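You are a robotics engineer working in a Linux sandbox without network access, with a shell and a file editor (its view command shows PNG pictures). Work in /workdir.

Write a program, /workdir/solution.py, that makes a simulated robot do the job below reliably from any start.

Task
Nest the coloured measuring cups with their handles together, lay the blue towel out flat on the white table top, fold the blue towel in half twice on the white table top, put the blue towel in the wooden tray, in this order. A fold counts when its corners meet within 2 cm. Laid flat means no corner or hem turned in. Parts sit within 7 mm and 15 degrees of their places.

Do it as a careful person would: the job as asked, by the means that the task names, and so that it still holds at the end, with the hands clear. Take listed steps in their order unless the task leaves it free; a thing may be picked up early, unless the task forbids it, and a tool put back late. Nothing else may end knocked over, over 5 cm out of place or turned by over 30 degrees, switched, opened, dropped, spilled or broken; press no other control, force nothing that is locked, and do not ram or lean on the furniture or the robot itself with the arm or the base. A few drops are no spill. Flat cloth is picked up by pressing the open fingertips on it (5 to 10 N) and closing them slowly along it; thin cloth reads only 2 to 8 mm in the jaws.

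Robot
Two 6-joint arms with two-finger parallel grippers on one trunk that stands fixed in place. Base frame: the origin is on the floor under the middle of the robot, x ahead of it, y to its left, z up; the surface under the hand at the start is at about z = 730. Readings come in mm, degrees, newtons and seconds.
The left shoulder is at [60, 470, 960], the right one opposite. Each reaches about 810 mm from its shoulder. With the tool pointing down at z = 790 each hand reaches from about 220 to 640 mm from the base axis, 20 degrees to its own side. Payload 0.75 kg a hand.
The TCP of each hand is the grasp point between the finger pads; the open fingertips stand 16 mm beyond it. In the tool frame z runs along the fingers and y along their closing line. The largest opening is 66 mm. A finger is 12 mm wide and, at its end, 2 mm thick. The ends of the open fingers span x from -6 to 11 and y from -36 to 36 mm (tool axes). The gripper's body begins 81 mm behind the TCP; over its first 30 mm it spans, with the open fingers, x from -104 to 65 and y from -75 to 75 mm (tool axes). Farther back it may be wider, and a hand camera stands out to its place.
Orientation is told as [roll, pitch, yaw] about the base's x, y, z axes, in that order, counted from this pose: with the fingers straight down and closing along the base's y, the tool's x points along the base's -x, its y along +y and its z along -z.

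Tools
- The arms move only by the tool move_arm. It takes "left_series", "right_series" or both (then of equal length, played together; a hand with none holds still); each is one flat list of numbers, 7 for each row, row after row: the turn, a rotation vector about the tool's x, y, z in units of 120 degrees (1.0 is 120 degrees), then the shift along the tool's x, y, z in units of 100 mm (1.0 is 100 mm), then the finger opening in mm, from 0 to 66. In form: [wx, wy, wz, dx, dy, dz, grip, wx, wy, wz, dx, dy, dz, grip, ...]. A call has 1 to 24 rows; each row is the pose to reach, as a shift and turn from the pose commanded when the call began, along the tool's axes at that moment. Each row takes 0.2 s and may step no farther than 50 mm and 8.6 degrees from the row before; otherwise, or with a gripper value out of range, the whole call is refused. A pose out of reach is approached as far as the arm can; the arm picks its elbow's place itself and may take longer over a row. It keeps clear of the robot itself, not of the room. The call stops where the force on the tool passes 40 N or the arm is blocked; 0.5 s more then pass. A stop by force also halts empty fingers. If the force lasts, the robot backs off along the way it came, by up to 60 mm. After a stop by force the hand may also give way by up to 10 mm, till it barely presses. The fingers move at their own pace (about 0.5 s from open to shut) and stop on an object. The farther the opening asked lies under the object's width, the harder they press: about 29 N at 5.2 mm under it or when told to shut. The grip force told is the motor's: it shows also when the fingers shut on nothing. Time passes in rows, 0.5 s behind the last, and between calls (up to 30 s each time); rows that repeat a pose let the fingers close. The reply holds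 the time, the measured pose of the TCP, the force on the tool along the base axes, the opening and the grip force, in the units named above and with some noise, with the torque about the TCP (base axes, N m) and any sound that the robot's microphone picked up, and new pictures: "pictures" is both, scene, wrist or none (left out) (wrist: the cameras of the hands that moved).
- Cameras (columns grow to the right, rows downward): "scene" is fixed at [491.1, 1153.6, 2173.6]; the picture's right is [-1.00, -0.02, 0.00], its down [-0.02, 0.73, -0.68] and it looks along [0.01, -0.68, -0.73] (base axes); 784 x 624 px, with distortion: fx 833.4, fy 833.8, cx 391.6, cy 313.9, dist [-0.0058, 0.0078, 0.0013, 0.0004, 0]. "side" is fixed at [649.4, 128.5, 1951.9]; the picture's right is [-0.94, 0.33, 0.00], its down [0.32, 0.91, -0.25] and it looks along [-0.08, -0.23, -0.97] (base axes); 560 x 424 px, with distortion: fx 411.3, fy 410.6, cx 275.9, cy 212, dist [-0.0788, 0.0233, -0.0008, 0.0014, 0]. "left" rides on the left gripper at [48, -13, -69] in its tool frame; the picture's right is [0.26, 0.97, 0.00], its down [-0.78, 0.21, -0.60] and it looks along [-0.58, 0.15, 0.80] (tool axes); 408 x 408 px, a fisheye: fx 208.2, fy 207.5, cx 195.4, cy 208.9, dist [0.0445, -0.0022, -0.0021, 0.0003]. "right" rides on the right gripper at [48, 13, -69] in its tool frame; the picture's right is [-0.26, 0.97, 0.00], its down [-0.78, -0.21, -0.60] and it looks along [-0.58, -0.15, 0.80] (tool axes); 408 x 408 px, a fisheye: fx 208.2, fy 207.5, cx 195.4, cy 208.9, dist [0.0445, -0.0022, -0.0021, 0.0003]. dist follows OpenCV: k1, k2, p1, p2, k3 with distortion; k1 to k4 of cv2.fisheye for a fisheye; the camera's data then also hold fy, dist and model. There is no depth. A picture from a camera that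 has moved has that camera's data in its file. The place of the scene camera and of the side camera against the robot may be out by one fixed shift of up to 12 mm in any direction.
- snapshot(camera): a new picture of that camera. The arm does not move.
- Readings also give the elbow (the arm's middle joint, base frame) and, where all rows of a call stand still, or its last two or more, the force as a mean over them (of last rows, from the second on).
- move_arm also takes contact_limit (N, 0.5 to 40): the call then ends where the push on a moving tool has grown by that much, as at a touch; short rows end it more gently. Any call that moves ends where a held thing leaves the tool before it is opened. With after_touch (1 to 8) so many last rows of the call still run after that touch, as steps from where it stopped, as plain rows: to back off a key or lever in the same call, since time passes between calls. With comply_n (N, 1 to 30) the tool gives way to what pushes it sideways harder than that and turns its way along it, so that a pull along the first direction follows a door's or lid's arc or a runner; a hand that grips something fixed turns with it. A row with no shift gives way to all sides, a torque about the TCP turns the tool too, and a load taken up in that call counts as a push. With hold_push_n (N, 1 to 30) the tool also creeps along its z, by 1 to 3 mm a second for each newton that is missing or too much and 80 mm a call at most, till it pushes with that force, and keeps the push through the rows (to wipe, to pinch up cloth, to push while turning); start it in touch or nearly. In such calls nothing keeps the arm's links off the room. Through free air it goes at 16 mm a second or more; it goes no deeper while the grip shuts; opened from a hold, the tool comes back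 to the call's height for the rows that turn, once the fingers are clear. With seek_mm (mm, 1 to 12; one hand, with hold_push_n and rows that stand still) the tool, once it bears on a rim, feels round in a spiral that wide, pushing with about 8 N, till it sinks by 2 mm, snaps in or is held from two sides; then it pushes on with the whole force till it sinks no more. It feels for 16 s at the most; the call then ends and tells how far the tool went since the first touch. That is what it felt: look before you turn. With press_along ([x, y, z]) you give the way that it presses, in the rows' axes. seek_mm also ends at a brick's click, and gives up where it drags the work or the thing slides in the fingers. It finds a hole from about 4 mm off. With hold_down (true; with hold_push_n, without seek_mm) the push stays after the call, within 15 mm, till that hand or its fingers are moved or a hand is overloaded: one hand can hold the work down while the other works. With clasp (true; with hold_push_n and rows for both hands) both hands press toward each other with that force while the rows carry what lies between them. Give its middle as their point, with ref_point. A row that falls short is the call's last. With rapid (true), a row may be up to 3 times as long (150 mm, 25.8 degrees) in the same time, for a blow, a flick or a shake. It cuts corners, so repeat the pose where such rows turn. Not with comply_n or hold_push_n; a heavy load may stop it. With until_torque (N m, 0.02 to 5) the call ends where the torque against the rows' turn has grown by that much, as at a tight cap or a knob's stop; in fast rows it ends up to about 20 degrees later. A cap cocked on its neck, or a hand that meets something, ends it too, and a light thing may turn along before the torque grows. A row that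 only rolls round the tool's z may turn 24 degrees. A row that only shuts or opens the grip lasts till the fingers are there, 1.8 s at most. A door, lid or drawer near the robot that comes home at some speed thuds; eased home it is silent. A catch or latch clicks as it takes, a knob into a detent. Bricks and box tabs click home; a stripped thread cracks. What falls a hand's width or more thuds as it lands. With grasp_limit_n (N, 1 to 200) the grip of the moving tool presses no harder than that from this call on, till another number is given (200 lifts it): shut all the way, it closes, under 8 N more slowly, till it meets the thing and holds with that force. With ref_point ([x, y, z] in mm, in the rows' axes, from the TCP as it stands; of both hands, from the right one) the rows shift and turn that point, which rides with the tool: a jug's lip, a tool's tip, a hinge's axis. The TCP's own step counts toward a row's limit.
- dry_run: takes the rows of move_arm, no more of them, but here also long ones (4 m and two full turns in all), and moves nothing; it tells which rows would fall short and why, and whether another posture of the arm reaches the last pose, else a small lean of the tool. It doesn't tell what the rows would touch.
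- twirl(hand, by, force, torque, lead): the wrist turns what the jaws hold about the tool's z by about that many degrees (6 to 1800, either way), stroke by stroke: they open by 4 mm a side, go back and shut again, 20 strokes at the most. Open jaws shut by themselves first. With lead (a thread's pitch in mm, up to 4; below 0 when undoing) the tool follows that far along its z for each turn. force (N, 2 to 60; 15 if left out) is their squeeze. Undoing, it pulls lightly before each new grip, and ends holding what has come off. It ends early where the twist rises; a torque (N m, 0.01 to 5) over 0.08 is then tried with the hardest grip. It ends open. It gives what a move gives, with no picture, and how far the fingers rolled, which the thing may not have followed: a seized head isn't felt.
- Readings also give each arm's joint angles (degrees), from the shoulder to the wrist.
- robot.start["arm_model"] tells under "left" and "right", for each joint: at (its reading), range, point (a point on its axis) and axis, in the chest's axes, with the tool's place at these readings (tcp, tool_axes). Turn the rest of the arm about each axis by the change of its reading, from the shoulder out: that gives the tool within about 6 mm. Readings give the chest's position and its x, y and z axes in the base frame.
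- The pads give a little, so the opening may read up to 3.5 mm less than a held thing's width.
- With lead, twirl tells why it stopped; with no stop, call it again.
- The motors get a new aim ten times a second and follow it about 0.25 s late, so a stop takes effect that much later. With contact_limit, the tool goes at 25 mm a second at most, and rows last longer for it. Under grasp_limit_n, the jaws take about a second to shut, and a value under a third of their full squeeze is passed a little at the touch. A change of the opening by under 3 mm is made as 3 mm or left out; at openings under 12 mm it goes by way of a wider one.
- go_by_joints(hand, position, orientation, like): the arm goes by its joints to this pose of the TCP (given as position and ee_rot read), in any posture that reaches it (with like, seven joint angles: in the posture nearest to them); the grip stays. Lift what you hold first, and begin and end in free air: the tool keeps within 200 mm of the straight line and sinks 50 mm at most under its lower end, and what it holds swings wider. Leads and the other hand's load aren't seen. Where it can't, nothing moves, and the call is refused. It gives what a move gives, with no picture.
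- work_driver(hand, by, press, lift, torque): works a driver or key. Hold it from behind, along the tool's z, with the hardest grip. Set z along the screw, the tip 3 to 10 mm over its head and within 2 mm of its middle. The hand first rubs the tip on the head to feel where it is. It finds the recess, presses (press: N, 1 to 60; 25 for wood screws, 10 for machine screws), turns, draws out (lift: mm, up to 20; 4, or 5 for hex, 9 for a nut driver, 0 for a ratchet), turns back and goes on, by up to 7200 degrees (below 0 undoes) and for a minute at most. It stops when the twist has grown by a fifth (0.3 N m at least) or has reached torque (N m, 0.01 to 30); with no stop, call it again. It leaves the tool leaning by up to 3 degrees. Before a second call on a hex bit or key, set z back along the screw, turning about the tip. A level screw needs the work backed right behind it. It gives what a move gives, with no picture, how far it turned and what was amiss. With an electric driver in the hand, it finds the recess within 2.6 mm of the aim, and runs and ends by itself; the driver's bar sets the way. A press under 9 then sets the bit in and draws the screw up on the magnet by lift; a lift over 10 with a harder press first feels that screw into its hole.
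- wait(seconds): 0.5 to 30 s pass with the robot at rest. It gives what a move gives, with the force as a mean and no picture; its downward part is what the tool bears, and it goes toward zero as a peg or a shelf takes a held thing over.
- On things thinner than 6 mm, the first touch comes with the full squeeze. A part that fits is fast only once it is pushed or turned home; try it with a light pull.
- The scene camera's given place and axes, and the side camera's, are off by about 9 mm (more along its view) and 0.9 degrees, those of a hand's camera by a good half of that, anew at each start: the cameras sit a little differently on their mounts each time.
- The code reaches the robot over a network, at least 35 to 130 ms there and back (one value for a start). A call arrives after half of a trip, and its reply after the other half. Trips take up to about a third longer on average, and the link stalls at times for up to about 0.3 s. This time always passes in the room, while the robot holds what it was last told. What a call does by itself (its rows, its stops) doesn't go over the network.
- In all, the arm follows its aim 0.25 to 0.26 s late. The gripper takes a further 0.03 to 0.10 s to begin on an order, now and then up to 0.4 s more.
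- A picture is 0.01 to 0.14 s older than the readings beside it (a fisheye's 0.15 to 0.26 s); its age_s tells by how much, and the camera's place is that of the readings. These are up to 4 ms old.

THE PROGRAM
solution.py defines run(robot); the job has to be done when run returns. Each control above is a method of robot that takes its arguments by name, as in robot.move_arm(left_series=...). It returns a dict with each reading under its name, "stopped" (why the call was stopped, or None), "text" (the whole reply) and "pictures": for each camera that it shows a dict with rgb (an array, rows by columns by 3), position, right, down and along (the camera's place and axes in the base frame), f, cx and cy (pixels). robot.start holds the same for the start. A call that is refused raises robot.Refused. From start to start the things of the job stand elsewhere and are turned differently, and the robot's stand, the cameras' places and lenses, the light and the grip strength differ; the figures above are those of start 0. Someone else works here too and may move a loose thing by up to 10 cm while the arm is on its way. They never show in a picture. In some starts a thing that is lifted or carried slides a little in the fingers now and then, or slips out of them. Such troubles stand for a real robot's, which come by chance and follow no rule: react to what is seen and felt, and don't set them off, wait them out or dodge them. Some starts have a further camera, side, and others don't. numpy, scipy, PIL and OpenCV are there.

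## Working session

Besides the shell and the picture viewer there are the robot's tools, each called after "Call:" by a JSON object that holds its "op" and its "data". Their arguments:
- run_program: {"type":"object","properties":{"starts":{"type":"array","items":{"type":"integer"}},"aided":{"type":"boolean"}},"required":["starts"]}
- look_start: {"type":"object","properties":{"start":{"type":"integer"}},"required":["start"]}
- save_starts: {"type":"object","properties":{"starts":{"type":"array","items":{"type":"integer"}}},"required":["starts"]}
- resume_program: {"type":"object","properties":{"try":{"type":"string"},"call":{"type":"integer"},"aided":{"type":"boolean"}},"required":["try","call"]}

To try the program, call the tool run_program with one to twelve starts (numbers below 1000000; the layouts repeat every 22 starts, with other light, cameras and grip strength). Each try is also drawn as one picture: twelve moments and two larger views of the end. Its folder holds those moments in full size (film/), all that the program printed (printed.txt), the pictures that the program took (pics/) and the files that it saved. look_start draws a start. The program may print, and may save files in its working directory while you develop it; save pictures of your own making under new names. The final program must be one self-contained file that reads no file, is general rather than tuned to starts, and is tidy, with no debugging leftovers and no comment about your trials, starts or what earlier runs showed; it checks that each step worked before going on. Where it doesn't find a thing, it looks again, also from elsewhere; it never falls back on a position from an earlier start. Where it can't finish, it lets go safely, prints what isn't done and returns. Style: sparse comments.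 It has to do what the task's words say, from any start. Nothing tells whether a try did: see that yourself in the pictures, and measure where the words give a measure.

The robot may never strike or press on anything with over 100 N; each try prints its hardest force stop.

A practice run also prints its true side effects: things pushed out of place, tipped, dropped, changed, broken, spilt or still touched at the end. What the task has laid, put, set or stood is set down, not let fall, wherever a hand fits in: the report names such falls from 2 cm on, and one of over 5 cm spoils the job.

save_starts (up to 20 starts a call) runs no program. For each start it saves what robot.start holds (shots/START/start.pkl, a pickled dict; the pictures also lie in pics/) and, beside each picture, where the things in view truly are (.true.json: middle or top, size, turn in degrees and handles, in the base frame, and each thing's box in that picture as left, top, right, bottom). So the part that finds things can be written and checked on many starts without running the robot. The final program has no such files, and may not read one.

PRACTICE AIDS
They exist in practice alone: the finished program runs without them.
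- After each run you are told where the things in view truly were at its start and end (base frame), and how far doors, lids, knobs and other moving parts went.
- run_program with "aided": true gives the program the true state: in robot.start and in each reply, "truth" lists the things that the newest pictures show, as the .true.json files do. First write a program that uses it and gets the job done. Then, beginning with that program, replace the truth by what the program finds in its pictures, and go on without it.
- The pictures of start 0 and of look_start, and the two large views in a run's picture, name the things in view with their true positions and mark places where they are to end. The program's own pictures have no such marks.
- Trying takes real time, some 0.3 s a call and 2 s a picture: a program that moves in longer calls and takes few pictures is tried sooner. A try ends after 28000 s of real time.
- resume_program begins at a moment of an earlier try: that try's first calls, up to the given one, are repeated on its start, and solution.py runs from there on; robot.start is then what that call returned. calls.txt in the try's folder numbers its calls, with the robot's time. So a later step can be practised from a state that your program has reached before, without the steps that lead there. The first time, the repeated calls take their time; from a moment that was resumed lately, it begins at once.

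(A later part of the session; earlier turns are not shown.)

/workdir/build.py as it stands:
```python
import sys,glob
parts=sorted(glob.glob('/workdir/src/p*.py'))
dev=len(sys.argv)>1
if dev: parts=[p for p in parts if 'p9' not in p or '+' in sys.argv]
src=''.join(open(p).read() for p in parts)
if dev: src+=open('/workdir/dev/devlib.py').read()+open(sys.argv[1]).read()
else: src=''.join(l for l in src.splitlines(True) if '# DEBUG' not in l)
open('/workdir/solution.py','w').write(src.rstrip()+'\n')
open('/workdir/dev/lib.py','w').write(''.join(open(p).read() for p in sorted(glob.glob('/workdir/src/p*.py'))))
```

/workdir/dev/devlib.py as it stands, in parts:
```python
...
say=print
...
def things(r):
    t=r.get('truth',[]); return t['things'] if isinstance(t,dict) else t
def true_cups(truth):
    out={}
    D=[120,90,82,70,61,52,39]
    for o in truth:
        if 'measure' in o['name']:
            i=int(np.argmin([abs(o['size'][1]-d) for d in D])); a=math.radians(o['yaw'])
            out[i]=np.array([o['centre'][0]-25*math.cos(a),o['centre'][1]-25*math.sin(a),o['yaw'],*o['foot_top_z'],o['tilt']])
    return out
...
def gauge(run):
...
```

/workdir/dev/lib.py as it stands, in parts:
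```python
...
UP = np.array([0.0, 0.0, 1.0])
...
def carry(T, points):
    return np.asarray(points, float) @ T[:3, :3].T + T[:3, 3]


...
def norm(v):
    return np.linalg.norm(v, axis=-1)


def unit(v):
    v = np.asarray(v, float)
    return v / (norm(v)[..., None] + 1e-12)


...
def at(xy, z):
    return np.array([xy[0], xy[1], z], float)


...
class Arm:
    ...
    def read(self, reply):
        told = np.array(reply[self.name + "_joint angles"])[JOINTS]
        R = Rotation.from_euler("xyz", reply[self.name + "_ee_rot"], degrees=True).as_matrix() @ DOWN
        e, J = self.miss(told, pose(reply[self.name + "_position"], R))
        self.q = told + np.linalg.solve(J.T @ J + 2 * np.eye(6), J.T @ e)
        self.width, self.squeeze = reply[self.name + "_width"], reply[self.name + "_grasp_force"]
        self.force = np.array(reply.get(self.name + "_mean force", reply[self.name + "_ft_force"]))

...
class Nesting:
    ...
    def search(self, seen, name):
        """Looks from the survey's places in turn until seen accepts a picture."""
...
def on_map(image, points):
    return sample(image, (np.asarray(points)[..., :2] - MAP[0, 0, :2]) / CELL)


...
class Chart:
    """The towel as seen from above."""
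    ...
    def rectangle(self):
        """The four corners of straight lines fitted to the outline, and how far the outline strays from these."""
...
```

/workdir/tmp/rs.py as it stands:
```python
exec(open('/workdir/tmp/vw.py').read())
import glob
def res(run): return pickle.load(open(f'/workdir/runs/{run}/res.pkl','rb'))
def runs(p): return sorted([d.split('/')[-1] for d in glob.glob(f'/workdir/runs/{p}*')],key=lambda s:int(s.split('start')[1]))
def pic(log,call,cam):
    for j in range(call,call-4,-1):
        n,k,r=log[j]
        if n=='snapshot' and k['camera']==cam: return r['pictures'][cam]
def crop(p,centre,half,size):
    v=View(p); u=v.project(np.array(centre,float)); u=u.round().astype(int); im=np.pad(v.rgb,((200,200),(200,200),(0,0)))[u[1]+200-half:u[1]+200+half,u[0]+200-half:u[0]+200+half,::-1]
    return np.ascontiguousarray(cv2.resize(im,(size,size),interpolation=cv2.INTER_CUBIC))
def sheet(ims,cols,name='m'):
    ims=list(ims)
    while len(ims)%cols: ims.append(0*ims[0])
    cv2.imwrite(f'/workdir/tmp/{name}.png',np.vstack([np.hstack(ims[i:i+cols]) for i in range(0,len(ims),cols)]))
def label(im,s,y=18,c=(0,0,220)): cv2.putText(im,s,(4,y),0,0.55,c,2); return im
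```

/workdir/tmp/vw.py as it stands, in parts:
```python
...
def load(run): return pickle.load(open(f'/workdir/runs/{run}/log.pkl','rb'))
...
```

```bash
cd /workdir && for s in 21 19; do echo "== $s"; sed -n '1,/## N/p' runs/049_start$s/dbg.txt | cut -c1-110 | grep -v "^  in\|^  down\|^  grasp" | head -42; done; cat > tmp/cu.py <<'E'
exec(open('/workdir/tmp/rs.py').read())
for run in sys.argv[1:]:
    log=load(run); j0=int(re.search(r'## N\S+ (\d+)',open(f'runs/{run}/dbg.txt').read())[1]); G=gauge(run); last=None
    for j,(n,k,r) in enumerate(log[:j0]):
        t=true_cups(things(r)) if n=='snapshot' else {}
        if 0 in t:
            s=' '.join(f'{i}:{(t[i][:2]-t[0][:2]).round().astype(int)}' for i in t if i and norm(t[i][:2]-t[0][:2])<30)
            line=f'{carry(G,at(t[0][:2],730))[:2].round()} yaw {t[0][2]} {s}'
            if line!=last: say(run[9:],j,line)
            last=line
E
python3 tmp/cu.py 049_start21 049_start19
```

```text
== 21
red left 0 [ 0.5 -0.7  0.5] [490. 150.]
  held 18 [ 3.7  1.4 -0.6] [ 0.1  0.1 -0. ] 2.3
  placed [-0.   0.8  0.1] 0.0 0.0 61
orange right 37 [-0.8 -1.5  0.5] [436.  42.]
  held 63 [ 4.7  1.3 -1.2] [0.1 0.4 2.3] 1.8
  placed [0.9 0.9 1.3] 1.7 120.2 83
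orange left 0 [1.8 1.8 0.8] nest
  held 39 [ 0.7 -1.3  1.7] [1.1 0.3 1.9] 1.6
  outer [-0.2 -0.4  1. ] [0. 0. 0.] -2
  placed [0.9 1.4 1.8] 8.0 0.7 108
  placed [-1.7 -2.8 -0.1] 1.8 2.9 119
yellow left 0 [-0.7 -0.3  1. ] nest
  held 53 [1.7 2.4 0.1] [-1.2  0.   4.1] 1.8
  outer [-0.1 -1.4 -1.7] [-0.8 -3.4  4.7] 0
  placed [-0.2  0.3  2.8] -0.6 0.8 144
green left 0 [ 0.9 -1.   0.3] nest
  held 38 [-0.4 -1.2 -1.2] [ 3.3 -2.1  0.5] 2.1
  outer [-0.2 -0.2 -1.6] [-0.6  0.1 10. ] -1
  placed [ 2.2 -2.   0.9] -0.6 3.1 168
teal left 37 [-0.7  1.3 -0.7] [478. 308.]
  held 38 [ 3.   0.3 -2.5] [ 2.7  1.5 -1.2] 3.1
  placed [ 1.5 -0.9  0.5] -176.5 156.6 189
teal left 0 [0.2 1.  0.2] nest
teal left 0 [-0.1 -0.  -0.2] nest
  held 35 [-0.8 -0.8  0.5] [ 3.  -2.6  1.7] 2.1
  outer [ 0.3 -0.2 -1.8] [ 2.5 -2.1 12.9] -2
  placed [ 2.3 -5.   2.6] 2.1 5.6 217
  placed [-1.   2.4  0. ] 2.0 2.4 229
pink left 0 [-0.2 -0.3  0.8] nest
  held 42 [ 1.2  1.2 -1. ] [0.6 0.1 0.6] 2.3
  outer [ 0.  -0.8 -2.1] [ 1.6 -3.4 17.6] 1
  placed [ 0.9 -2.2  0.1] -3.4 2.1 255
purple left 0 [-0.1 -0.1  0.5] nest
  held 35 [ 0.7  1.2 -2.5] [ 0.5  0.2 -1.5] 2.9
  outer [-0.3 -1.  -0.9] [ 0.3 -3.  21.4] -4
  placed [ 0.7 -0.3  1.1] 1.4 1.1 280
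## N406/0 281 406 open 0.18 top 813.0 sides (143, 84, 247, 160) diag (89, 281) [[531, -204, 731], [460, -328, 
== 19
yellow left 0 [ 1.1 -0.4  1.2] [464. 252.]
  held 54 [ 1.5  0.2 -2.5] [0.5 0.1 3.3] 1.9
  placed [-0.6 -0.5  0.5] 5.4 143.9 61
red left 0 [0.5 0.8 1.5] [290. 230.]
  held 50 [ 3.1 -1.2 -0.3] [ 0.3  0.  -1.5] 2.3
  placed [ 0.7 -0.3  1.5] 0.0 0.0 82
orange right 30 [-1.9 -0.1  1.6] [310.  42.]
  held 44 [ 1.9  0.7 -2.6] [-0.7 -0.2  0.4] 2.5
  placed [-0.2  2.8  1.1] -6.7 185.9 104
orange left 0 [2.1 2.  1.3] nest
  held 61 [ 2.4 -1.3 -0.4] [ 0.1 -0.7 -1.1] 2.1
  outer [-0.6 -0.6  0. ] [0. 0. 0.] 1
  placed [2.5 1.9 2.2] 1.2 2.1 129
yellow left 0 [-0.2  0.5 -0.2] nest
  held 60 [ 1.5 -0.7 -3.1] [-0.5 -0.4  2.2] 2.3
  outer [-0.5  0.  -1.1] [1.7 2.4 5.3] 0
  placed [0.3 0.6 1.1] 2.0 0.7 153
green left 0 [ 0.4  0.3 -0.9] nest
  held 40 [ 0.  -1.2 -3.5] [ 1.9 -0.9  2.9] 2.0
  outer [ 0.4 -2.3 -2.3] [ 0.4 -1.9  8.5] 3
  placed [ 1.4 -3.7  1.8] -1.5 4.5 177
  placed [-1.9  2.7 -1.1] -3.6 0.6 189
teal left 22 [-0.9 -0.9 -0.1] [506. 252.]
teal left 22 [-0.1  0.1  0.3] [506. 252.]
  held 38 [ 0.2  0.1 -1.9] [ 1.1 -1.1  1. ] 2.3
  placed [-2.5 -1.8 -0.7] -142.7 214.4 214
teal left 0 [-0.2 -0.1  0.7] nest
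  held 44 [-0.3 -0.7 -2.2] [ 1.6 -1.1  1.7] 2.1
  outer [ 0.3 -2.6 -2.5] [ 0.2 -3.1 11.9] -1
  placed [ 0.2 -3.9  4.8] 2.1 4.4 239
  placed [-0.6  3.5 -0.4] 2.4 1.1 251
pink right 0 [-0.3 -0.1  0.1] [282.  28.]
  held 54 [0.2 0.6 0.6] [ 0.  -0.3  3.3] 2.3
  placed [-0.2  1.3  0.9] -90.2 199.9 273
pink left 0 [ 0.6  0.6 -0.6] nest
missed the pink cup
pink left 0 [25.3 91.2  0.6] nest
pink left 0 [ 0.4 -0.5  0.6] nest
  held 57 [ 0.8  1.2 -1.5] [-1.   0.3 -1.5] 2.3
  outer [-0.7 -0.6 -1.7] [-1.6 -1.7 17.6] 4
  placed [ 1.7 -0.3  1.1] 1.2 2.3 313
purple left 30 [2.  1.3 1.6] [226.  28.]
21 5 [497. 158.] yaw -5.0 
21 52 [533. 244.] yaw -2.0 
21 61 [489. 151.] yaw -2.0 
21 108 [489. 151.] yaw -2.0 1:[1 1]
21 119 [489. 151.] yaw -2.0 1:[ 0 -2]
21 144 [489. 151.] yaw -2.0 1:[ 0 -1] 2:[0 0]
21 168 [489. 151.] yaw -2.0 1:[ 0 -1] 2:[0 0] 3:[ 3 -2]
21 217 [489. 151.] yaw -2.0 1:[ 0 -1] 2:[1 0] 3:[ 3 -3] 4:[ 3 -5]
21 229 [489. 151.] yaw -2.0 1:[ 0 -1] 2:[1 0] 3:[ 3 -3] 4:[ 2 -2]
21 255 [489. 151.] yaw -2.0 1:[ 0 -1] 2:[1 0] 3:[ 3 -3] 4:[ 1 -1] 5:[ 1 -3]
21 280 [489. 151.] yaw -2.0 1:[ 0 -1] 2:[1 0] 3:[ 3 -3] 4:[ 1 -1] 5:[ 1 -3] 6:[2 0]
19 5 [492. 111.] yaw -5.0 
19 73 [333. 137.] yaw 2.0 
19 82 [290. 229.] yaw 0.0 
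19 129 [290. 229.] yaw 0.0 1:[2 2]
19 153 [290. 229.] yaw 0.0 1:[1 1] 2:[1 0]
19 177 [290. 229.] yaw 0.0 1:[1 1] 2:[ 1 -1] 3:[ 2 -5]
19 189 [290. 229.] yaw 0.0 1:[1 1] 2:[ 1 -1] 3:[ 0 -2]
19 239 [290. 229.] yaw 0.0 1:[-1 -7] 2:[-2 -9] 3:[-1 -7] 4:[ 0 -4]
19 251 [290. 229.] yaw 0.0 1:[-1 -7] 2:[-2 -6] 3:[-1 -3] 4:[ 0 -1]
19 313 [290. 229.] yaw 0.0 1:[-1 -7] 2:[-1 -6] 3:[ 0 -3] 4:[1 0] 5:[2 0]
19 358 [290. 229.] yaw 0.0 1:[-1 -7] 2:[-1 -6] 3:[ 0 -3] 4:[1 0] 5:[1 2] 6:[0 2]
```

```bash
cd /workdir && cat > tmp/ph.py <<'E'
exec(open('/workdir/tmp/rs.py').read())
D=pickle.load(open('/workdir/tmp/fl.pkl','rb'))
def stripe(shade,p,way,across):
    s,t=np.meshgrid(np.arange(-36,36.1,2),np.arange(-8,29,2.))
    v=on_map(shade,p+s[...,None]*way+t[...,None]*across).mean(0); w=np.hanning(len(v)); v=v-(v*w).sum()/w.sum()
    return np.angle((v*w*np.exp(2j*np.pi*s[0]/36)).sum())*36/2/np.pi
for o in sorted(D,key=lambda o:o['flaw'].max())[:17]:
    c=Chart.__new__(Chart); c.__dict__.update(o['ch']); box,_=c.rectangle(); box=np.roll(box,-(box[:,1]-box[:,0]).argmax(),0)
    near,far=(box[0]+box[1])/2,(box[2]+box[3])/2; d=unit(far-near); n=np.cross(UP,d); l,r=(box[0]+box[3])/2,(box[1]+box[2])/2; e=unit(l-r)
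    say(o['run'][9:],np.round([stripe(c.shade,near+19*d,n,d),stripe(c.shade,(near+far)/2,n,d),stripe(c.shade,far-19*d,n,-d)],1),np.round([stripe(c.shade,l-19*e,d,-e),stripe(c.shade,(l+r)/2,d,e),stripe(c.shade,r+19*e,d,e)],1))
E
python3 tmp/ph.py
```

```text
18 [7.8 7.4 4.8] [ 6.9  6.6 11.7]
18 [7.  7.1 7. ] [3.5 6.6 5.7]
19 [-6.1 -6.  -7.2] [-11.2  -6.8  -9.6]
13 [3.3 6.7 6.4] [2.7 4.2 3. ]
15 [-7.1 -6.  -5.2] [3.  6.8 2.6]
18 [6.3 9.6 8.9] [ -8.4  -6.8 -10.2]
19 [-8.3 -8.4 -7.4] [-6.4 -7.5 -7.6]
13 [11.3  8.9  6.6] [4. 7. 3.]
15 [-5.6 -6.7 -7.8] [2.6 6.7 4. ]
19 [-7.6 -7.5 -7.3] [-2.5 -6.6 -2.6]
15 [-7.  -5.7 -6. ] [4.  7.2 4.4]
18 [3.2 5.1 5.8] [3.4 8.4 2.4]
18 [3.  6.6 6.6] [1.8 4.2 3.1]
19 [-5.6 -8.7 -8.2] [-15.4 -10.   -7.7]
18 [7.1 7.1 6.2] [2.9 6.7 6.3]
15 [-6.4 -6.8 -6.7] [0.  5.8 4.1]
9 [6.6 9.2 9.1] [ -9.4  -7.  -14.4]
```

```bash
cd /workdir && wc -l src/*.py dev/*.py build.py && cat src/p7_towel.py
```

```text
   151 src/p1_geom.py
   262 src/p2_arm.py
   313 src/p3_sight.py
   392 src/p4_cups.py
   180 src/p5_cloth.py
   114 src/p6_hands.py
   474 src/p7_towel.py
    30 dev/base0.py
    38 dev/cam0.py
    87 dev/cup0.py
   114 dev/devlib.py
    53 dev/e1.py
    18 dev/e10.py
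    14 dev/e11.py
    23 dev/e12.py
    17 dev/e13.py
    19 dev/e14.py
    26 dev/e15.py
    18 dev/e16.py
    17 dev/e17.py
    17 dev/e18.py
    21 dev/e19.py
     8 dev/e2.py
    34 dev/e3.py
    26 dev/e4.py
    13 dev/e5.py
    18 dev/e6.py
    19 dev/e7.py
    16 dev/e8.py
    13 dev/e9.py
    80 dev/exp_base.py
     9 dev/full.py
    17 dev/k1.py
    28 dev/kin0.py
  1886 dev/lib.py
    16 dev/mont.py
   189 dev/oldlib.py
     9 build.py
  4779 total


# ---------------------------------------------------------------- spreading, folding and stowing the towel

class Fold:
    """A fold made by pinching both ends of its crease, lifting, and laying the doubled towel down again."""

    def __init__(self, opening, push, shift, insets, turning, laying):
        self.opening, self.push, self.shift, self.insets = opening, push, shift, insets
        self.turning, self.laying = turning, laying
        self.slow, self.test = 1, False  # DEBUG


# Stations: distance from the place of the crease, height, roll of the hands.
FOLDS = [Fold(50, 5.0, 3, (19, 19), (190, 230, 10), [(275, 225, 15), (255, 202, 15), (215, 190, 15), (185, 173, 15),
                                                     (140, 140, 20), (70, 70, 25), (20, 10, 28)]),
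         Fold(66, 4.0, 2, (19, 19), (150, 155, 10), [(205, 150, 15), (185, 126, 15), (145, 113, 15), (115, 96, 18),
                                                     (70, 62, 25), (20, 12, 28)])]
HANG = 262.0
CREASE = np.array([335.0, -76.0, TABLE])
SIZES = [(WIDTH - 3, LENGTH), (LENGTH / 2 - 3, WIDTH), (WIDTH / 2, LENGTH / 2 - 3)]


class Towel:
    def __init__(self, rig, cups):
        self.rig, self.cups = rig, cups
        self.sides = {rig.left: 1, rig.right: -1}
        self.tray = self.heights = self.near = None
        self.middle = -90.0
        self.laid = []
        self.misses = 0
        self.style, self.pull, self.scoop = (50, 6), 6, (48, 5)

    # What is where

    def look_at_tray(self):
        """Finds the tray and notes how high things stand on the table. Returns the pictures."""
        rig, arm, views = self.rig, self.rig.right, []
        arm.grip = OPEN
        place = at((450, -470), 0) if self.tray is None else self.tray[:3, 3]
        for aside in ((0, -70), (90, 0), (-90, 0), (0, 150)):
            bring(rig, {arm: outstretched(arm, fingertips(at(place[:2] + aside, TABLE + 270), 90))})
            views += rig.look(arm)
            tray = find_tray(views)
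            if tray is not None:
                self.tray = tray
                if norm((tray[:3, 3] - place)[:2]) < 45 + 100 * (len(views) > 1):
                    break
        if self.tray is None:
            raise Trouble("the tray is not to be seen")
        outside = (np.abs(carry(inv(self.tray), MAP)[..., :2]) - np.array(TRAY[:2]) / 2).max(-1)
        self.heights = np.float32(np.where(outside > 0, 0, np.where(outside > -12, TRAY[2], TRAY_FLOOR)))
        for cup in self.cups:
            for point, radius in zip(*cup.footprint()):
                self.heights[norm((MAP - point)[..., :2]) < radius] = cup.foot + cup.height - TABLE
        lane = self.heights[:, np.abs(MAP[0, :, 0] - 520) < 30].any(1)
        ys = MAP[:, 0, 1]
        self.middle = (ys[lane & (ys < -90)].max(initial=-400) + ys[lane & (ys > -90)].min(initial=220)) / 2
        return views

    def scan(self):
        rig, views = self.rig, []
        for x, aside in ((335, 150), (490, 170)):
            for arm in rig.arms:
                arm.grip = OPEN
            bring(rig, {arm: outstretched(arm, fingertips(np.array([x, self.middle + 15 + side * aside, TABLE + 235]), -10 * side))
                        for arm, side in self.sides.items()})
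            views += rig.look(*rig.arms)
        self.near = near_edge(views) if self.near is None else self.near
        return Chart(views)

    def touches(self, T):
        points = carry(T, HAND)
        heights = on_map(cv2.dilate(self.heights, disc(7)), points[None])[0]
        return ((heights > TRAY_FLOOR) & (points[:, 2] < TABLE + heights + 8)).any()

    def pinch_pose(self, arm, point, yaw, slack=20, flips=(0,)):
        """The easiest pose for a pinch at point whose ridge runs about along yaw, or None."""
        options = []
        point = at(point, TABLE + min(TRAY_FLOOR, on_map(self.heights, point[None, None])[0, 0]))
        for twist in range(-slack, slack + 1, 10):
            for flip in flips:
                for lean in (0, 10, -10, 20, -20, 28, -28, 35, -35):
                    T = fingertips(point, yaw + twist + flip, lean)
                    if strain(arm, T) < 578 and clearance(T) > 0:
                        options.append((abs(lean) + abs(twist) + 0.1 * flip + 0.6 * max(0, strain(arm, T) - 550), T))
        for _, T in sorted(options, key=lambda option: option[0]):
            qs = [reach_for(arm, shifted(T, UP * h)) for h in (0, 80)]
            if all(q is not None and arm.room(q) > 2 and q[4] > 12 for q in qs) and not self.touches(T):
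                return T
        return None

    def bite(self, chart, corner):
        """The point nearest to the corner at which both fingertips are on the cloth; farther in after a miss."""
        inward = heading(corner.inward)
        across = np.cross(UP, inward) * (PINCH / 2 + 3)
        for inset in range(26 if corner.blunt > 8 else 34, 60, 3):
            point = corner.tip + inward * inset
            if on_map(chart.mask, np.array([[point - across, point + across]])).all():
                break
        return point + inward * 5 * (self.misses % 4)

    def twist(self):
        return (0, 35, -35, 70)[self.misses % 4]

    def pinch(self, poses, slides=None, opening=PINCH):
        rig, slides = self.rig, slides or {arm: 0 * UP for arm in poses}
        alight(rig, poses, opening)
        rub(rig, slides, 0, PRESS + 1.5 * (self.misses % 3))
        print('   shut', [(arm.name, tip_of(poses[arm]).round(), arm.width, round(tip_of(arm.tool())[2] - TABLE, 1), arm.offset) for arm in poses])  # DEBUG
        self.misses += 1
        if not all(arm.holds() for arm in poses):
            rub(rig, {arm: -by for arm, by in slides.items()}, opening)
            raise Trouble("a pinch missed the towel")
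        sweep(rig, [{arm: shifted(arm.wanted(), UP * h) for arm in poses} for h in (8, 25, 70)], 35)
        self.misses = 0

    def let_go(self):
        """Lays down whatever the hands still hold and lifts them clear."""
        rig = self.rig
        empty = [arm for arm in rig.arms if not arm.holds() and arm.wanted()[2, 3] < TABLE + 110]
        if empty:
            rig.fingers(empty, PINCH)
            rig.follow({arm: [outstretched(arm, shifted(arm.wanted(), UP * h)) for h in (20, 100)] for arm in empty})
        holding = [arm for arm in rig.arms if arm.holds()]
        if not holding:
            return
        if len(holding) == 1:
            park(rig, rig.left if holding[0] is rig.right else rig.right)
        paths = {}
        for arm in holding:
            tip = tip_of(arm.wanted())
            spot = at(tip[:2].clip((320, self.middle - 180), (560, self.middle + 180)), TABLE)
            heights = max(70, (tip[2] - TABLE) / 2), 70, 18
            paths[arm] = [outstretched(arm, fingertips(spot + UP * h, bearing(arm.wanted()[:3, 1]) - 90)) for h in heights]
        rig.follow(paths, step=25)
        rig.fingers(holding, PINCH)
        rig.follow({arm: [path[1], outstretched(arm, shifted(path[1], UP * 60))] for arm, path in paths.items()})

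    # Spreading

    def trail(self, chart):
        """Hangs the towel from the right hand and draws it out, so that its lowest corner trails behind."""
        rig, arm = self.rig, self.rig.right
        spots = [(self.bite(chart, corner), corner.inward) for corner in sorted(chart.corners, key=lambda c: -c.tip[1])]
        inside = MAP[cv2.erode(chart.mask, disc(20)) > 0][::60]
        spots += [(point, 45) for point in inside[norm(inside - arm.shoulder).argsort()]]
        spots = [(point, yaw + self.twist()) for point, yaw in spots[self.misses // 2:] + spots]
        grasp = next((T for T in (self.pinch_pose(arm, *spot, slack=60) for spot in spots) if T is not None), None)
        if grasp is None:
            return self.fetch(spots)
        park(rig, rig.left)
        self.pinch({arm: grasp})
        bring(rig, {arm: outstretched(arm, fingertips(np.array([380, -120, TABLE + 300]), 20, 20, 50))})
        stations = [((360, 90, 535), 60, 80), ((358, 70, 490), 65, 74), ((355, -20, 415), 75, 62),
                    ((350, -210, 265), 90, 42), ((340, -400, 110), 90, 25)]
        stations = [{arm: fingertips(np.array(point) + UP * TABLE, yaw, lean)} for point, yaw, lean in stations]
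        sweep(rig, stations[:1], 30)
        rig.note(rig.robot.wait(seconds=1.0))
        sweep(rig, stations[1:])
        return None

    def fetch(self, spots):
        """Draws a towel that the right hand cannot reach to the middle."""
        arm = self.rig.left
        grasp = next((T for T in (self.pinch_pose(arm, *spot, slack=90) for spot in spots) if T is not None), None)
        if grasp is None:
            raise Trouble("the towel is out of reach")
        self.pinch({arm: grasp})
        sweep(self.rig, [{arm: outstretched(arm, fingertips(np.array([380, -60, TABLE + h]), -45))} for h in (250, 120)])

    def double_over(self, chart):
        """Lays the towel out doubled along a diagonal, which bares all four corners."""
        rig, left, right = self.rig, self.rig.left, self.rig.right
        self.trail(chart)
        if not right.holds():
            return self.let_go()
        left.grip, views = OPEN, []
        for place in ((330, -10), (400, -70)):
            bring(rig, {left: outstretched(left, fingertips(at(place, TABLE + 220), 0))})
            views += rig.look(left)
        chart = Chart(views)
        self.last = chart  # DEBUG
        corner = max(chart.corners, key=lambda c: c.tip[1], default=None)
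        if corner is None:
            raise Trouble("the towel's lowest corner is not to be seen")
        grasp = self.pinch_pose(left, self.bite(chart, corner), corner.inward, slack=40)
        print('   trailed', corner.tip, round(corner.angle), round(corner.blunt), round(corner.inward))  # DEBUG
        if grasp is None:
            raise Trouble("the towel's lowest corner is out of reach")
        width = min(norm(tip_of(grasp) - tip_of(right.tool())), 410)
        self.pinch({left: grasp})

        def pair(x, height, width):
            return {arm: outstretched(arm, fingertips(np.array([x, self.middle + side * width / 2, TABLE + height]), -90 * side, 10))
                    for arm, side in self.sides.items()}

        sweep(rig, [pair(340, 240, width)], 25)
        width = tauten(rig, lambda width: pair(330, 320, width), width, 455, 18)
        self.lay_away(lambda x, height: pair(x, height, width), 235 if width > 385 else HANG)
        return None

    def lay_away(self, pair, hang):
        """Lays hanging cloth down from the table's near edge on. pair gives the hands' poses for an x and a height."""
        rig, start, end = self.rig, max(self.near - 20, 225), max(self.near, 225) + 55 + hang
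        sweep(rig, [pair(start, 1.25 * hang)], 30)
        sweep(rig, [pair(start + x, height) for x, height in draping(hang, end - start)])
        rig.fingers(rig.arms, PINCH)
        rig.follow({arm: [pair(end, height)[arm] for height in (50, 120)] for arm in rig.arms})

    def hems(self, chart):
        """Pairs of corners joined by a long hem that lies on top, the left one first, with the side the cloth is on."""
        found = []
        for a in chart.corners:
            for b in chart.corners:
                if 335 < norm(b.tip - a.tip) < 455 and abs((b.tip - a.tip)[1]) > 200:
                    score, beyond = chart.hem(a.tip, b.tip), b.tip[1] < a.tip[1]
                    print('   hem', a.tip[:2], b.tip[:2], round(score, 2), a.square, b.square)  # DEBUG
                    if score > 0.6:
                        found.append((score, (a, b) if beyond else (b, a), beyond))
        return found

    @staticmethod
    def crease_lean(arm, point, yaw):
        return next((lean for lean in range(20, 36, 2) if strain(arm, fingertips(point, yaw, lean)) < 556), 36)

    def crease_pose(self, arm, point, yaw):
        return fingertips(point, yaw, self.crease_lean(arm, point, yaw))

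    def site(self):
        """The middle of the place for the flat towel, and the bearing of its short sides."""
        free = cv2.distanceTransform(np.uint8(self.heights == 0), cv2.DIST_L2, 5) * CELL
        s, t = np.meshgrid(np.linspace(-WIDTH / 2, WIDTH / 2 + 60, 12), [-LENGTH / 2, LENGTH / 2])
        best = -math.inf, None
        for angle in (-12, -8, -4, 0):
            d, n = heading(angle), heading(angle + 90)
            for x in range(390, 461, 10):
                for y in range(-120, -29, 5):
                    middle = np.array([x, y, TABLE])
                    sides = middle + s[..., None] * d + t[..., None] * n
                    ends = {arm: self.crease_pose(arm, middle - side * 126 * d, angle) for arm, side in self.sides.items()}
                    reach = max(strain(arm, T) for arm, T in ends.items())
                    start = norm((middle + 229 * d + 195 * n - self.rig.left.shoulder)[:2])
                    margins = np.array([on_map(free, sides).min(), sides[..., 0].min() - self.near + 15, 590 - reach,
                                        2 * (745 - start), 20 + 2 * clearance(ends[self.rig.left]), -45 - y])
                    best = max(best, (-np.exp(-margins / 10).sum(), (middle, angle)), key=lambda option: option[0])
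        return best[1]

    def hem_grips(self, corners):
        """Pinches by two square corners that raise one ridge along the hem between them, or None."""
        hem, poses = bearing(corners[1].tip - corners[0].tip), {}
        opening, margin = self.style
        for (arm, side), corner in zip(self.sides.items(), corners):
            twist = math.copysign(45, wrap(hem + 90 - 90 * side - corner.inward))
            point = corner.apex + 13 * heading(corner.inward + twist) + (margin - 3 + opening / 2) * heading(corner.inward - twist)
            poses[arm] = self.pinch_pose(arm, point, corner.inward + twist, 0) if corner.square else None
            if poses[arm] is None:
                return None
        return poses

    def corner_grips(self, chart, corners, away):
        """Pinches that raise a ridge into each corner, and the slides that keep the hem between them from stretching."""
        hem, poses, slides = corners[1].tip - corners[0].tip, {}, {}
        for (arm, side), corner in zip(self.sides.items(), corners):
            poses[arm] = self.pinch_pose(arm, self.bite(chart, corner), corner.inward, 30 if away else 10, (0, 180) if away else (0,))
            if poses[arm] is None:
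                return None, None
            askew = abs(wrap(corner.inward - bearing(side * hem)))
            slides[arm] = heading(corner.inward) * min(22, askew / 2)
        return poses, slides

    def lay(self, chart, corners, away):
        """Lifts the towel by two corners and draws it down onto the table, toward the robot or away from it."""
        rig = self.rig
        hem, square = corners[1].tip - corners[0].tip, all(corner.square for corner in corners)
        poses, slides = self.hem_grips(corners) if self.style else None, None
        ridge = poses is not None
        if not ridge:
            poses, slides = self.corner_grips(chart, corners, away)
        if poses is None:
            return False
        opening, margin = self.style if ridge else (PINCH, 0)
        hang = WIDTH - opening - margin if ridge else HANG
        self.used = away, self.style if ridge else None, self.pull  # DEBUG
        self.pinch(poses, slides, opening)
        middle, angle = (np.array([400, self.middle, TABLE]), 0) if away else self.site()
        d, n = heading(angle), heading(angle + 90)
        slack = min(max(LENGTH - 7 - norm(hem), 0), 50 if square else 10)
        width = norm(tip_of(rig.left.wanted()) - tip_of(rig.right.wanted())) + slack
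        yaws = {arm: side * np.clip(side * (yaw_at(arm, poses[arm]) + wrap(angle - 90 - bearing(hem))), -170, 70)
                for arm, side in self.sides.items()}
        print('   lay', self.used, middle, angle, round(width), [round(y) for y in yaws.values()])  # DEBUG

        def pair(s, height, width):
            return {arm: outstretched(arm, fingertips(middle + s * d + side * width / 2 * n + UP * height, yaws[arm]))
                    for arm, side in self.sides.items()}

        self.laid.append(away)
        sweep(rig, [pair(-30, 200, width - 10)], 30)
        width = tauten(rig, lambda width: pair(0 if away else 60, 320, width), width - 6, width + (self.pull if square else 30), 9)
        if away:
            self.lay_away(lambda x, height: pair(x - middle[0], height, width), hang)
            return True
        start = next(s for s in range(290, 0, -10) if norm((middle + s * d + width / 2 * n - rig.left.shoulder)[:2]) < 740)
        end = WIDTH / 2 - hang - margin if ridge else -105
        sweep(rig, [pair(start, 1.2 * hang, width)], 30)
        rig.note(rig.robot.wait(seconds=0.7))
        probe(rig, 'hanging', 'scene')  # DEBUG
        sweep(rig, [pair(start - s, height, width) for s, height in draping(hang, start - end)])
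        for arm in rig.arms:
            arm.trim()
        if ridge:
            sweep(rig, [pair(end, margin + 4, width), pair(end + margin, 3, width)], 6)
            probe(rig, 'landed', 'left')  # DEBUG
            rub(rig, {arm: -(opening / 2 + 4 + margin) * d for arm in rig.arms}, min(opening + 8, OPEN), 4)
        else:
            sweep(rig, [pair(-103, 12, width), pair(-105, 3, width)], 6)
            rub(rig, {arm: -25 * heading(yaws[arm]) for arm in rig.arms}, 55, 4)
        rise(rig, rig.arms)
        return True

    def spread(self, chart):
        """Takes one step toward a flat towel. Corners that hung free in one lay are clean for the next."""
        laid, options = self.laid, []
        if len(laid) < 7 and chart.area > 0.5 * LENGTH * WIDTH:
            for score, corners, near in self.hems(chart):
                square = all(corner.square for corner in corners)
                if laid:
                    score += square + (1.5 * near if laid[-1] else 0.5 * (not near))
                options.append((score, corners, not (laid and near and square and laid[-2:] != [False] * 2)))
        for _, corners, away in sorted(options, key=lambda option: -option[0]):
            if self.lay(chart, corners, away):
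                return
        self.laid = []
        self.double_over(chart)

    def close_up(self, arm, corner):
        """A pose from which the hand's camera sees the corner from near by."""
        for yaw in np.array([0, -45, 45, -90, 90, -135, 135]) * self.sides[arm]:
            T = outstretched(arm, fingertips(corner - 45 * heading(yaw) + UP * 55, yaw))
            if clearance(T) > 0 and not self.touches(T) and reach_for(arm, T) is not None:
                return T
        return outstretched(arm, fingertips(corner + UP * 135, 0))

    def corner_views(self, box):
        rig, views = self.rig, []
        for corners in ((box[3], box[2]), (box[0], box[1])):
            poses = {arm: self.close_up(arm, corner) for arm, corner in zip(rig.arms, corners)}
            bring(rig, {arm: shifted(T, UP * 60) for arm, T in poses.items()})
            rig.follow({arm: [T] for arm, T in poses.items()})
            views += rig.look(*rig.arms)
            rig.follow({arm: [shifted(T, UP * 60)] for arm, T in poses.items()})
        return views

    # Folding

    def fold(self, box, fold):
        """Halves the towel; box holds its corners anticlockwise from the near left one."""
        rig = self.rig
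        near, far = (box[0] + box[1]) / 2, (box[2] + box[3]) / 2
        across = bearing(near - far)
        near, far = near - fold.insets[0] * heading(across), far + fold.insets[1] * heading(across)
        middle, width = (near + far) / 2 + fold.shift * heading(across + 90), norm(near - far)
        leans = {arm: self.crease_lean(arm, middle + side * width / 2 * heading(across), across + 180)
                 for arm, side in self.sides.items()}
        leans[rig.left] = max(leans[rig.left], leans[rig.right] - 6)

        def bar(centre, height, across, roll, leans):
            return {arm: tilted(fingertips(centre + side * width / 2 * heading(across) + UP * height,
                                           across + 90 + 90 * side, side * leans[arm]), roll, across - 90)
                    for arm, side in self.sides.items()}

        print('   fold', middle, round(across), round(width), leans.values())  # DEBUG
        alight(rig, bar(middle, 0, across, 0, leans), fold.opening)
        still = {arm: 0 * UP for arm in rig.arms}
        probe(rig, 'touch', 'right')  # DEBUG
        rub(rig, still, 0, fold.push, fold.slow)
        print('   shut', [(arm.width, arm.squeeze) for arm in rig.arms])  # DEBUG
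        probe(rig, 'shut', 'left', 'right')  # DEBUG
        if fold.test or not all(arm.holds() and arm.width < 8 for arm in rig.arms):
            rub(rig, still, fold.opening, fold.push)
            rise(rig, rig.arms)
            raise Trouble("the crease did not come up between the fingers")
        d, easy = heading(-8), {rig.left: 10, rig.right: 5}
        s, height, roll = fold.turning
        stations = [bar(middle, h, across, 0, leans) for h in (10, 40, height - 12)]
        stations.append(bar(CREASE + s * d, height, 125, roll, {rig.left: 25, rig.right: 15}))
        stations += [bar(CREASE + s * d, height, 82, roll, easy) for s, height, roll in fold.laying]
        stations = [{arm: outstretched(arm, T) for arm, T in station.items()} for station in stations]
        sweep(rig, stations[:2])
        probe(rig, 'lifted', 'left', 'right')  # DEBUG
        sweep(rig, stations[2:5])
        probe(rig, 'hanging', 'scene')  # DEBUG
        sweep(rig, stations[5:], 15)
        probe(rig, 'landed', 'scene')  # DEBUG
        rig.fingers(rig.arms, 24)
        rig.follow({arm: [shifted(T, -17 * d + UP * 15), outstretched(arm, shifted(T, -28 * d + UP * 70))]
                    for arm, T in stations[-1].items()}, step=15)

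    # Stowing

    def stow(self, box):
        """Takes the folded towel by the corner where its four tips meet and lays it into the tray."""
        rig, arm = self.rig, self.rig.right
        corner = box[2]
        inward = bearing(unit(box[1] - corner) + unit(box[3] - corner))
        park(rig, rig.left)
        self.look_at_tray()
        pin, yaw = corner + self.scoop[0] * heading(inward), inward - 90
        alight(rig, {arm: scooping(pin, inward, yaw, OPEN)}, OPEN)
        probe(rig, 'touch', 'right')  # DEBUG
        openings = steps(OPEN, 0)
        stroke(rig, {arm: [shifted(scooping(pin, inward, yaw, opening), UP * 2) for opening in openings]}, openings, self.scoop[1])
        probe(rig, 'shut', 'right')  # DEBUG
        print('   scooped', arm.width, arm.squeeze)  # DEBUG

        def way(*stations):
            return [{arm: outstretched(arm, tilted(fingertips(point, yaw), roll, yaw + 90))} for point, yaw, roll in stations]

        d = heading(inward)
        sweep(rig, way((pin + UP * 12, yaw, 18), (pin + 15 * d + UP * 65, yaw, 8)))
        probe(rig, 'lifted', 'right')  # DEBUG
        along = yaw_of(self.tray) + (34 if self.tray[0, 3] > 420 else 214)
        n, turned = heading(along), along + 11 - 90
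        centre = self.tray[:3, 3] + (self.scoop[0] - 33) * n
        sweep(rig, way((pin + 60 * d + UP * 170, yaw, 0), (pin + 70 * d + UP * 265, yaw, 0),
                       (centre + 145 * n + UP * 275, turned, 0)), 25)
        probe(rig, 'hanging', 'scene')  # DEBUG
        sweep(rig, way(*[(centre + s * n + UP * height, turned, roll) for s, height, roll in (
            (145, 240, 0), (130, 221, 5), (95, 207, 10), (45, 172, 15), (-25, 98, 18), (-85, 22, 22))]), 15)
        pin = centre - 91 * n
        rig.move(arm, *[shifted(scooping(pin, along + 11, turned, 0), UP * h) for h in (8, 4, 2)])
        probe(rig, 'landed', 'right')  # DEBUG
        openings = steps(6, self.scoop[0] + 8)
        stroke(rig, {arm: [shifted(scooping(pin, along + 11, turned, opening), UP * 2) for opening in openings]}, openings, 2)
        rise(rig, [arm])

    def stowed(self):
        """Tells whether the towel lies folded within the tray, and returns what is seen of it."""
        chart = Chart(self.look_at_tray(), TABLE + TRAY_FLOOR + 3)
        self.last = chart  # DEBUG
        if not chart.whole:
            return False, chart
        inside = np.abs(carry(inv(self.tray), chart.outline)[:, :2]).max(0) < np.array(TRAY[:2]) / 2 - 5
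        size = np.sort(cv2.minAreaRect(np.float32(chart.outline[:, :2]))[1])
        print('   stowed', inside, size, round(chart.area))  # DEBUG
        return inside.all() and np.abs(size - SIZES[2]).max() < 25, chart

    def finish(self):
        folds = None
        self.look_at_tray()
        for _ in range(24):
            try:
                chart = self.scan()
                self.last = chart  # DEBUG
                if not chart.found:
                    folds, chart = None, self.stowed()[1]
                if not chart.found:
                    raise Trouble("the towel is not to be seen")
                stages = [0] if folds is None else range(folds, min(folds + 2, 3))
                folds = next((stage for stage in stages if chart.measures(*SIZES[stage])), None)
                print('state', folds, round(chart.area / LENGTH / WIDTH, 2), self.rig.robot.t, len(self.rig.robot.log) - 1 + self.rig.robot.base, truth_of(self.rig.robot))  # DEBUG
                if folds is None:
                    self.spread(chart)
                elif folds < 2:
                    self.fold(chart.box, FOLDS[folds])
                else:
                    self.stow(chart.box)
                    if self.stowed()[0]:
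                        return
            except Trouble as trouble:
                print(trouble)
                self.let_go()
        raise Trouble("the towel is not folded in the tray")
```

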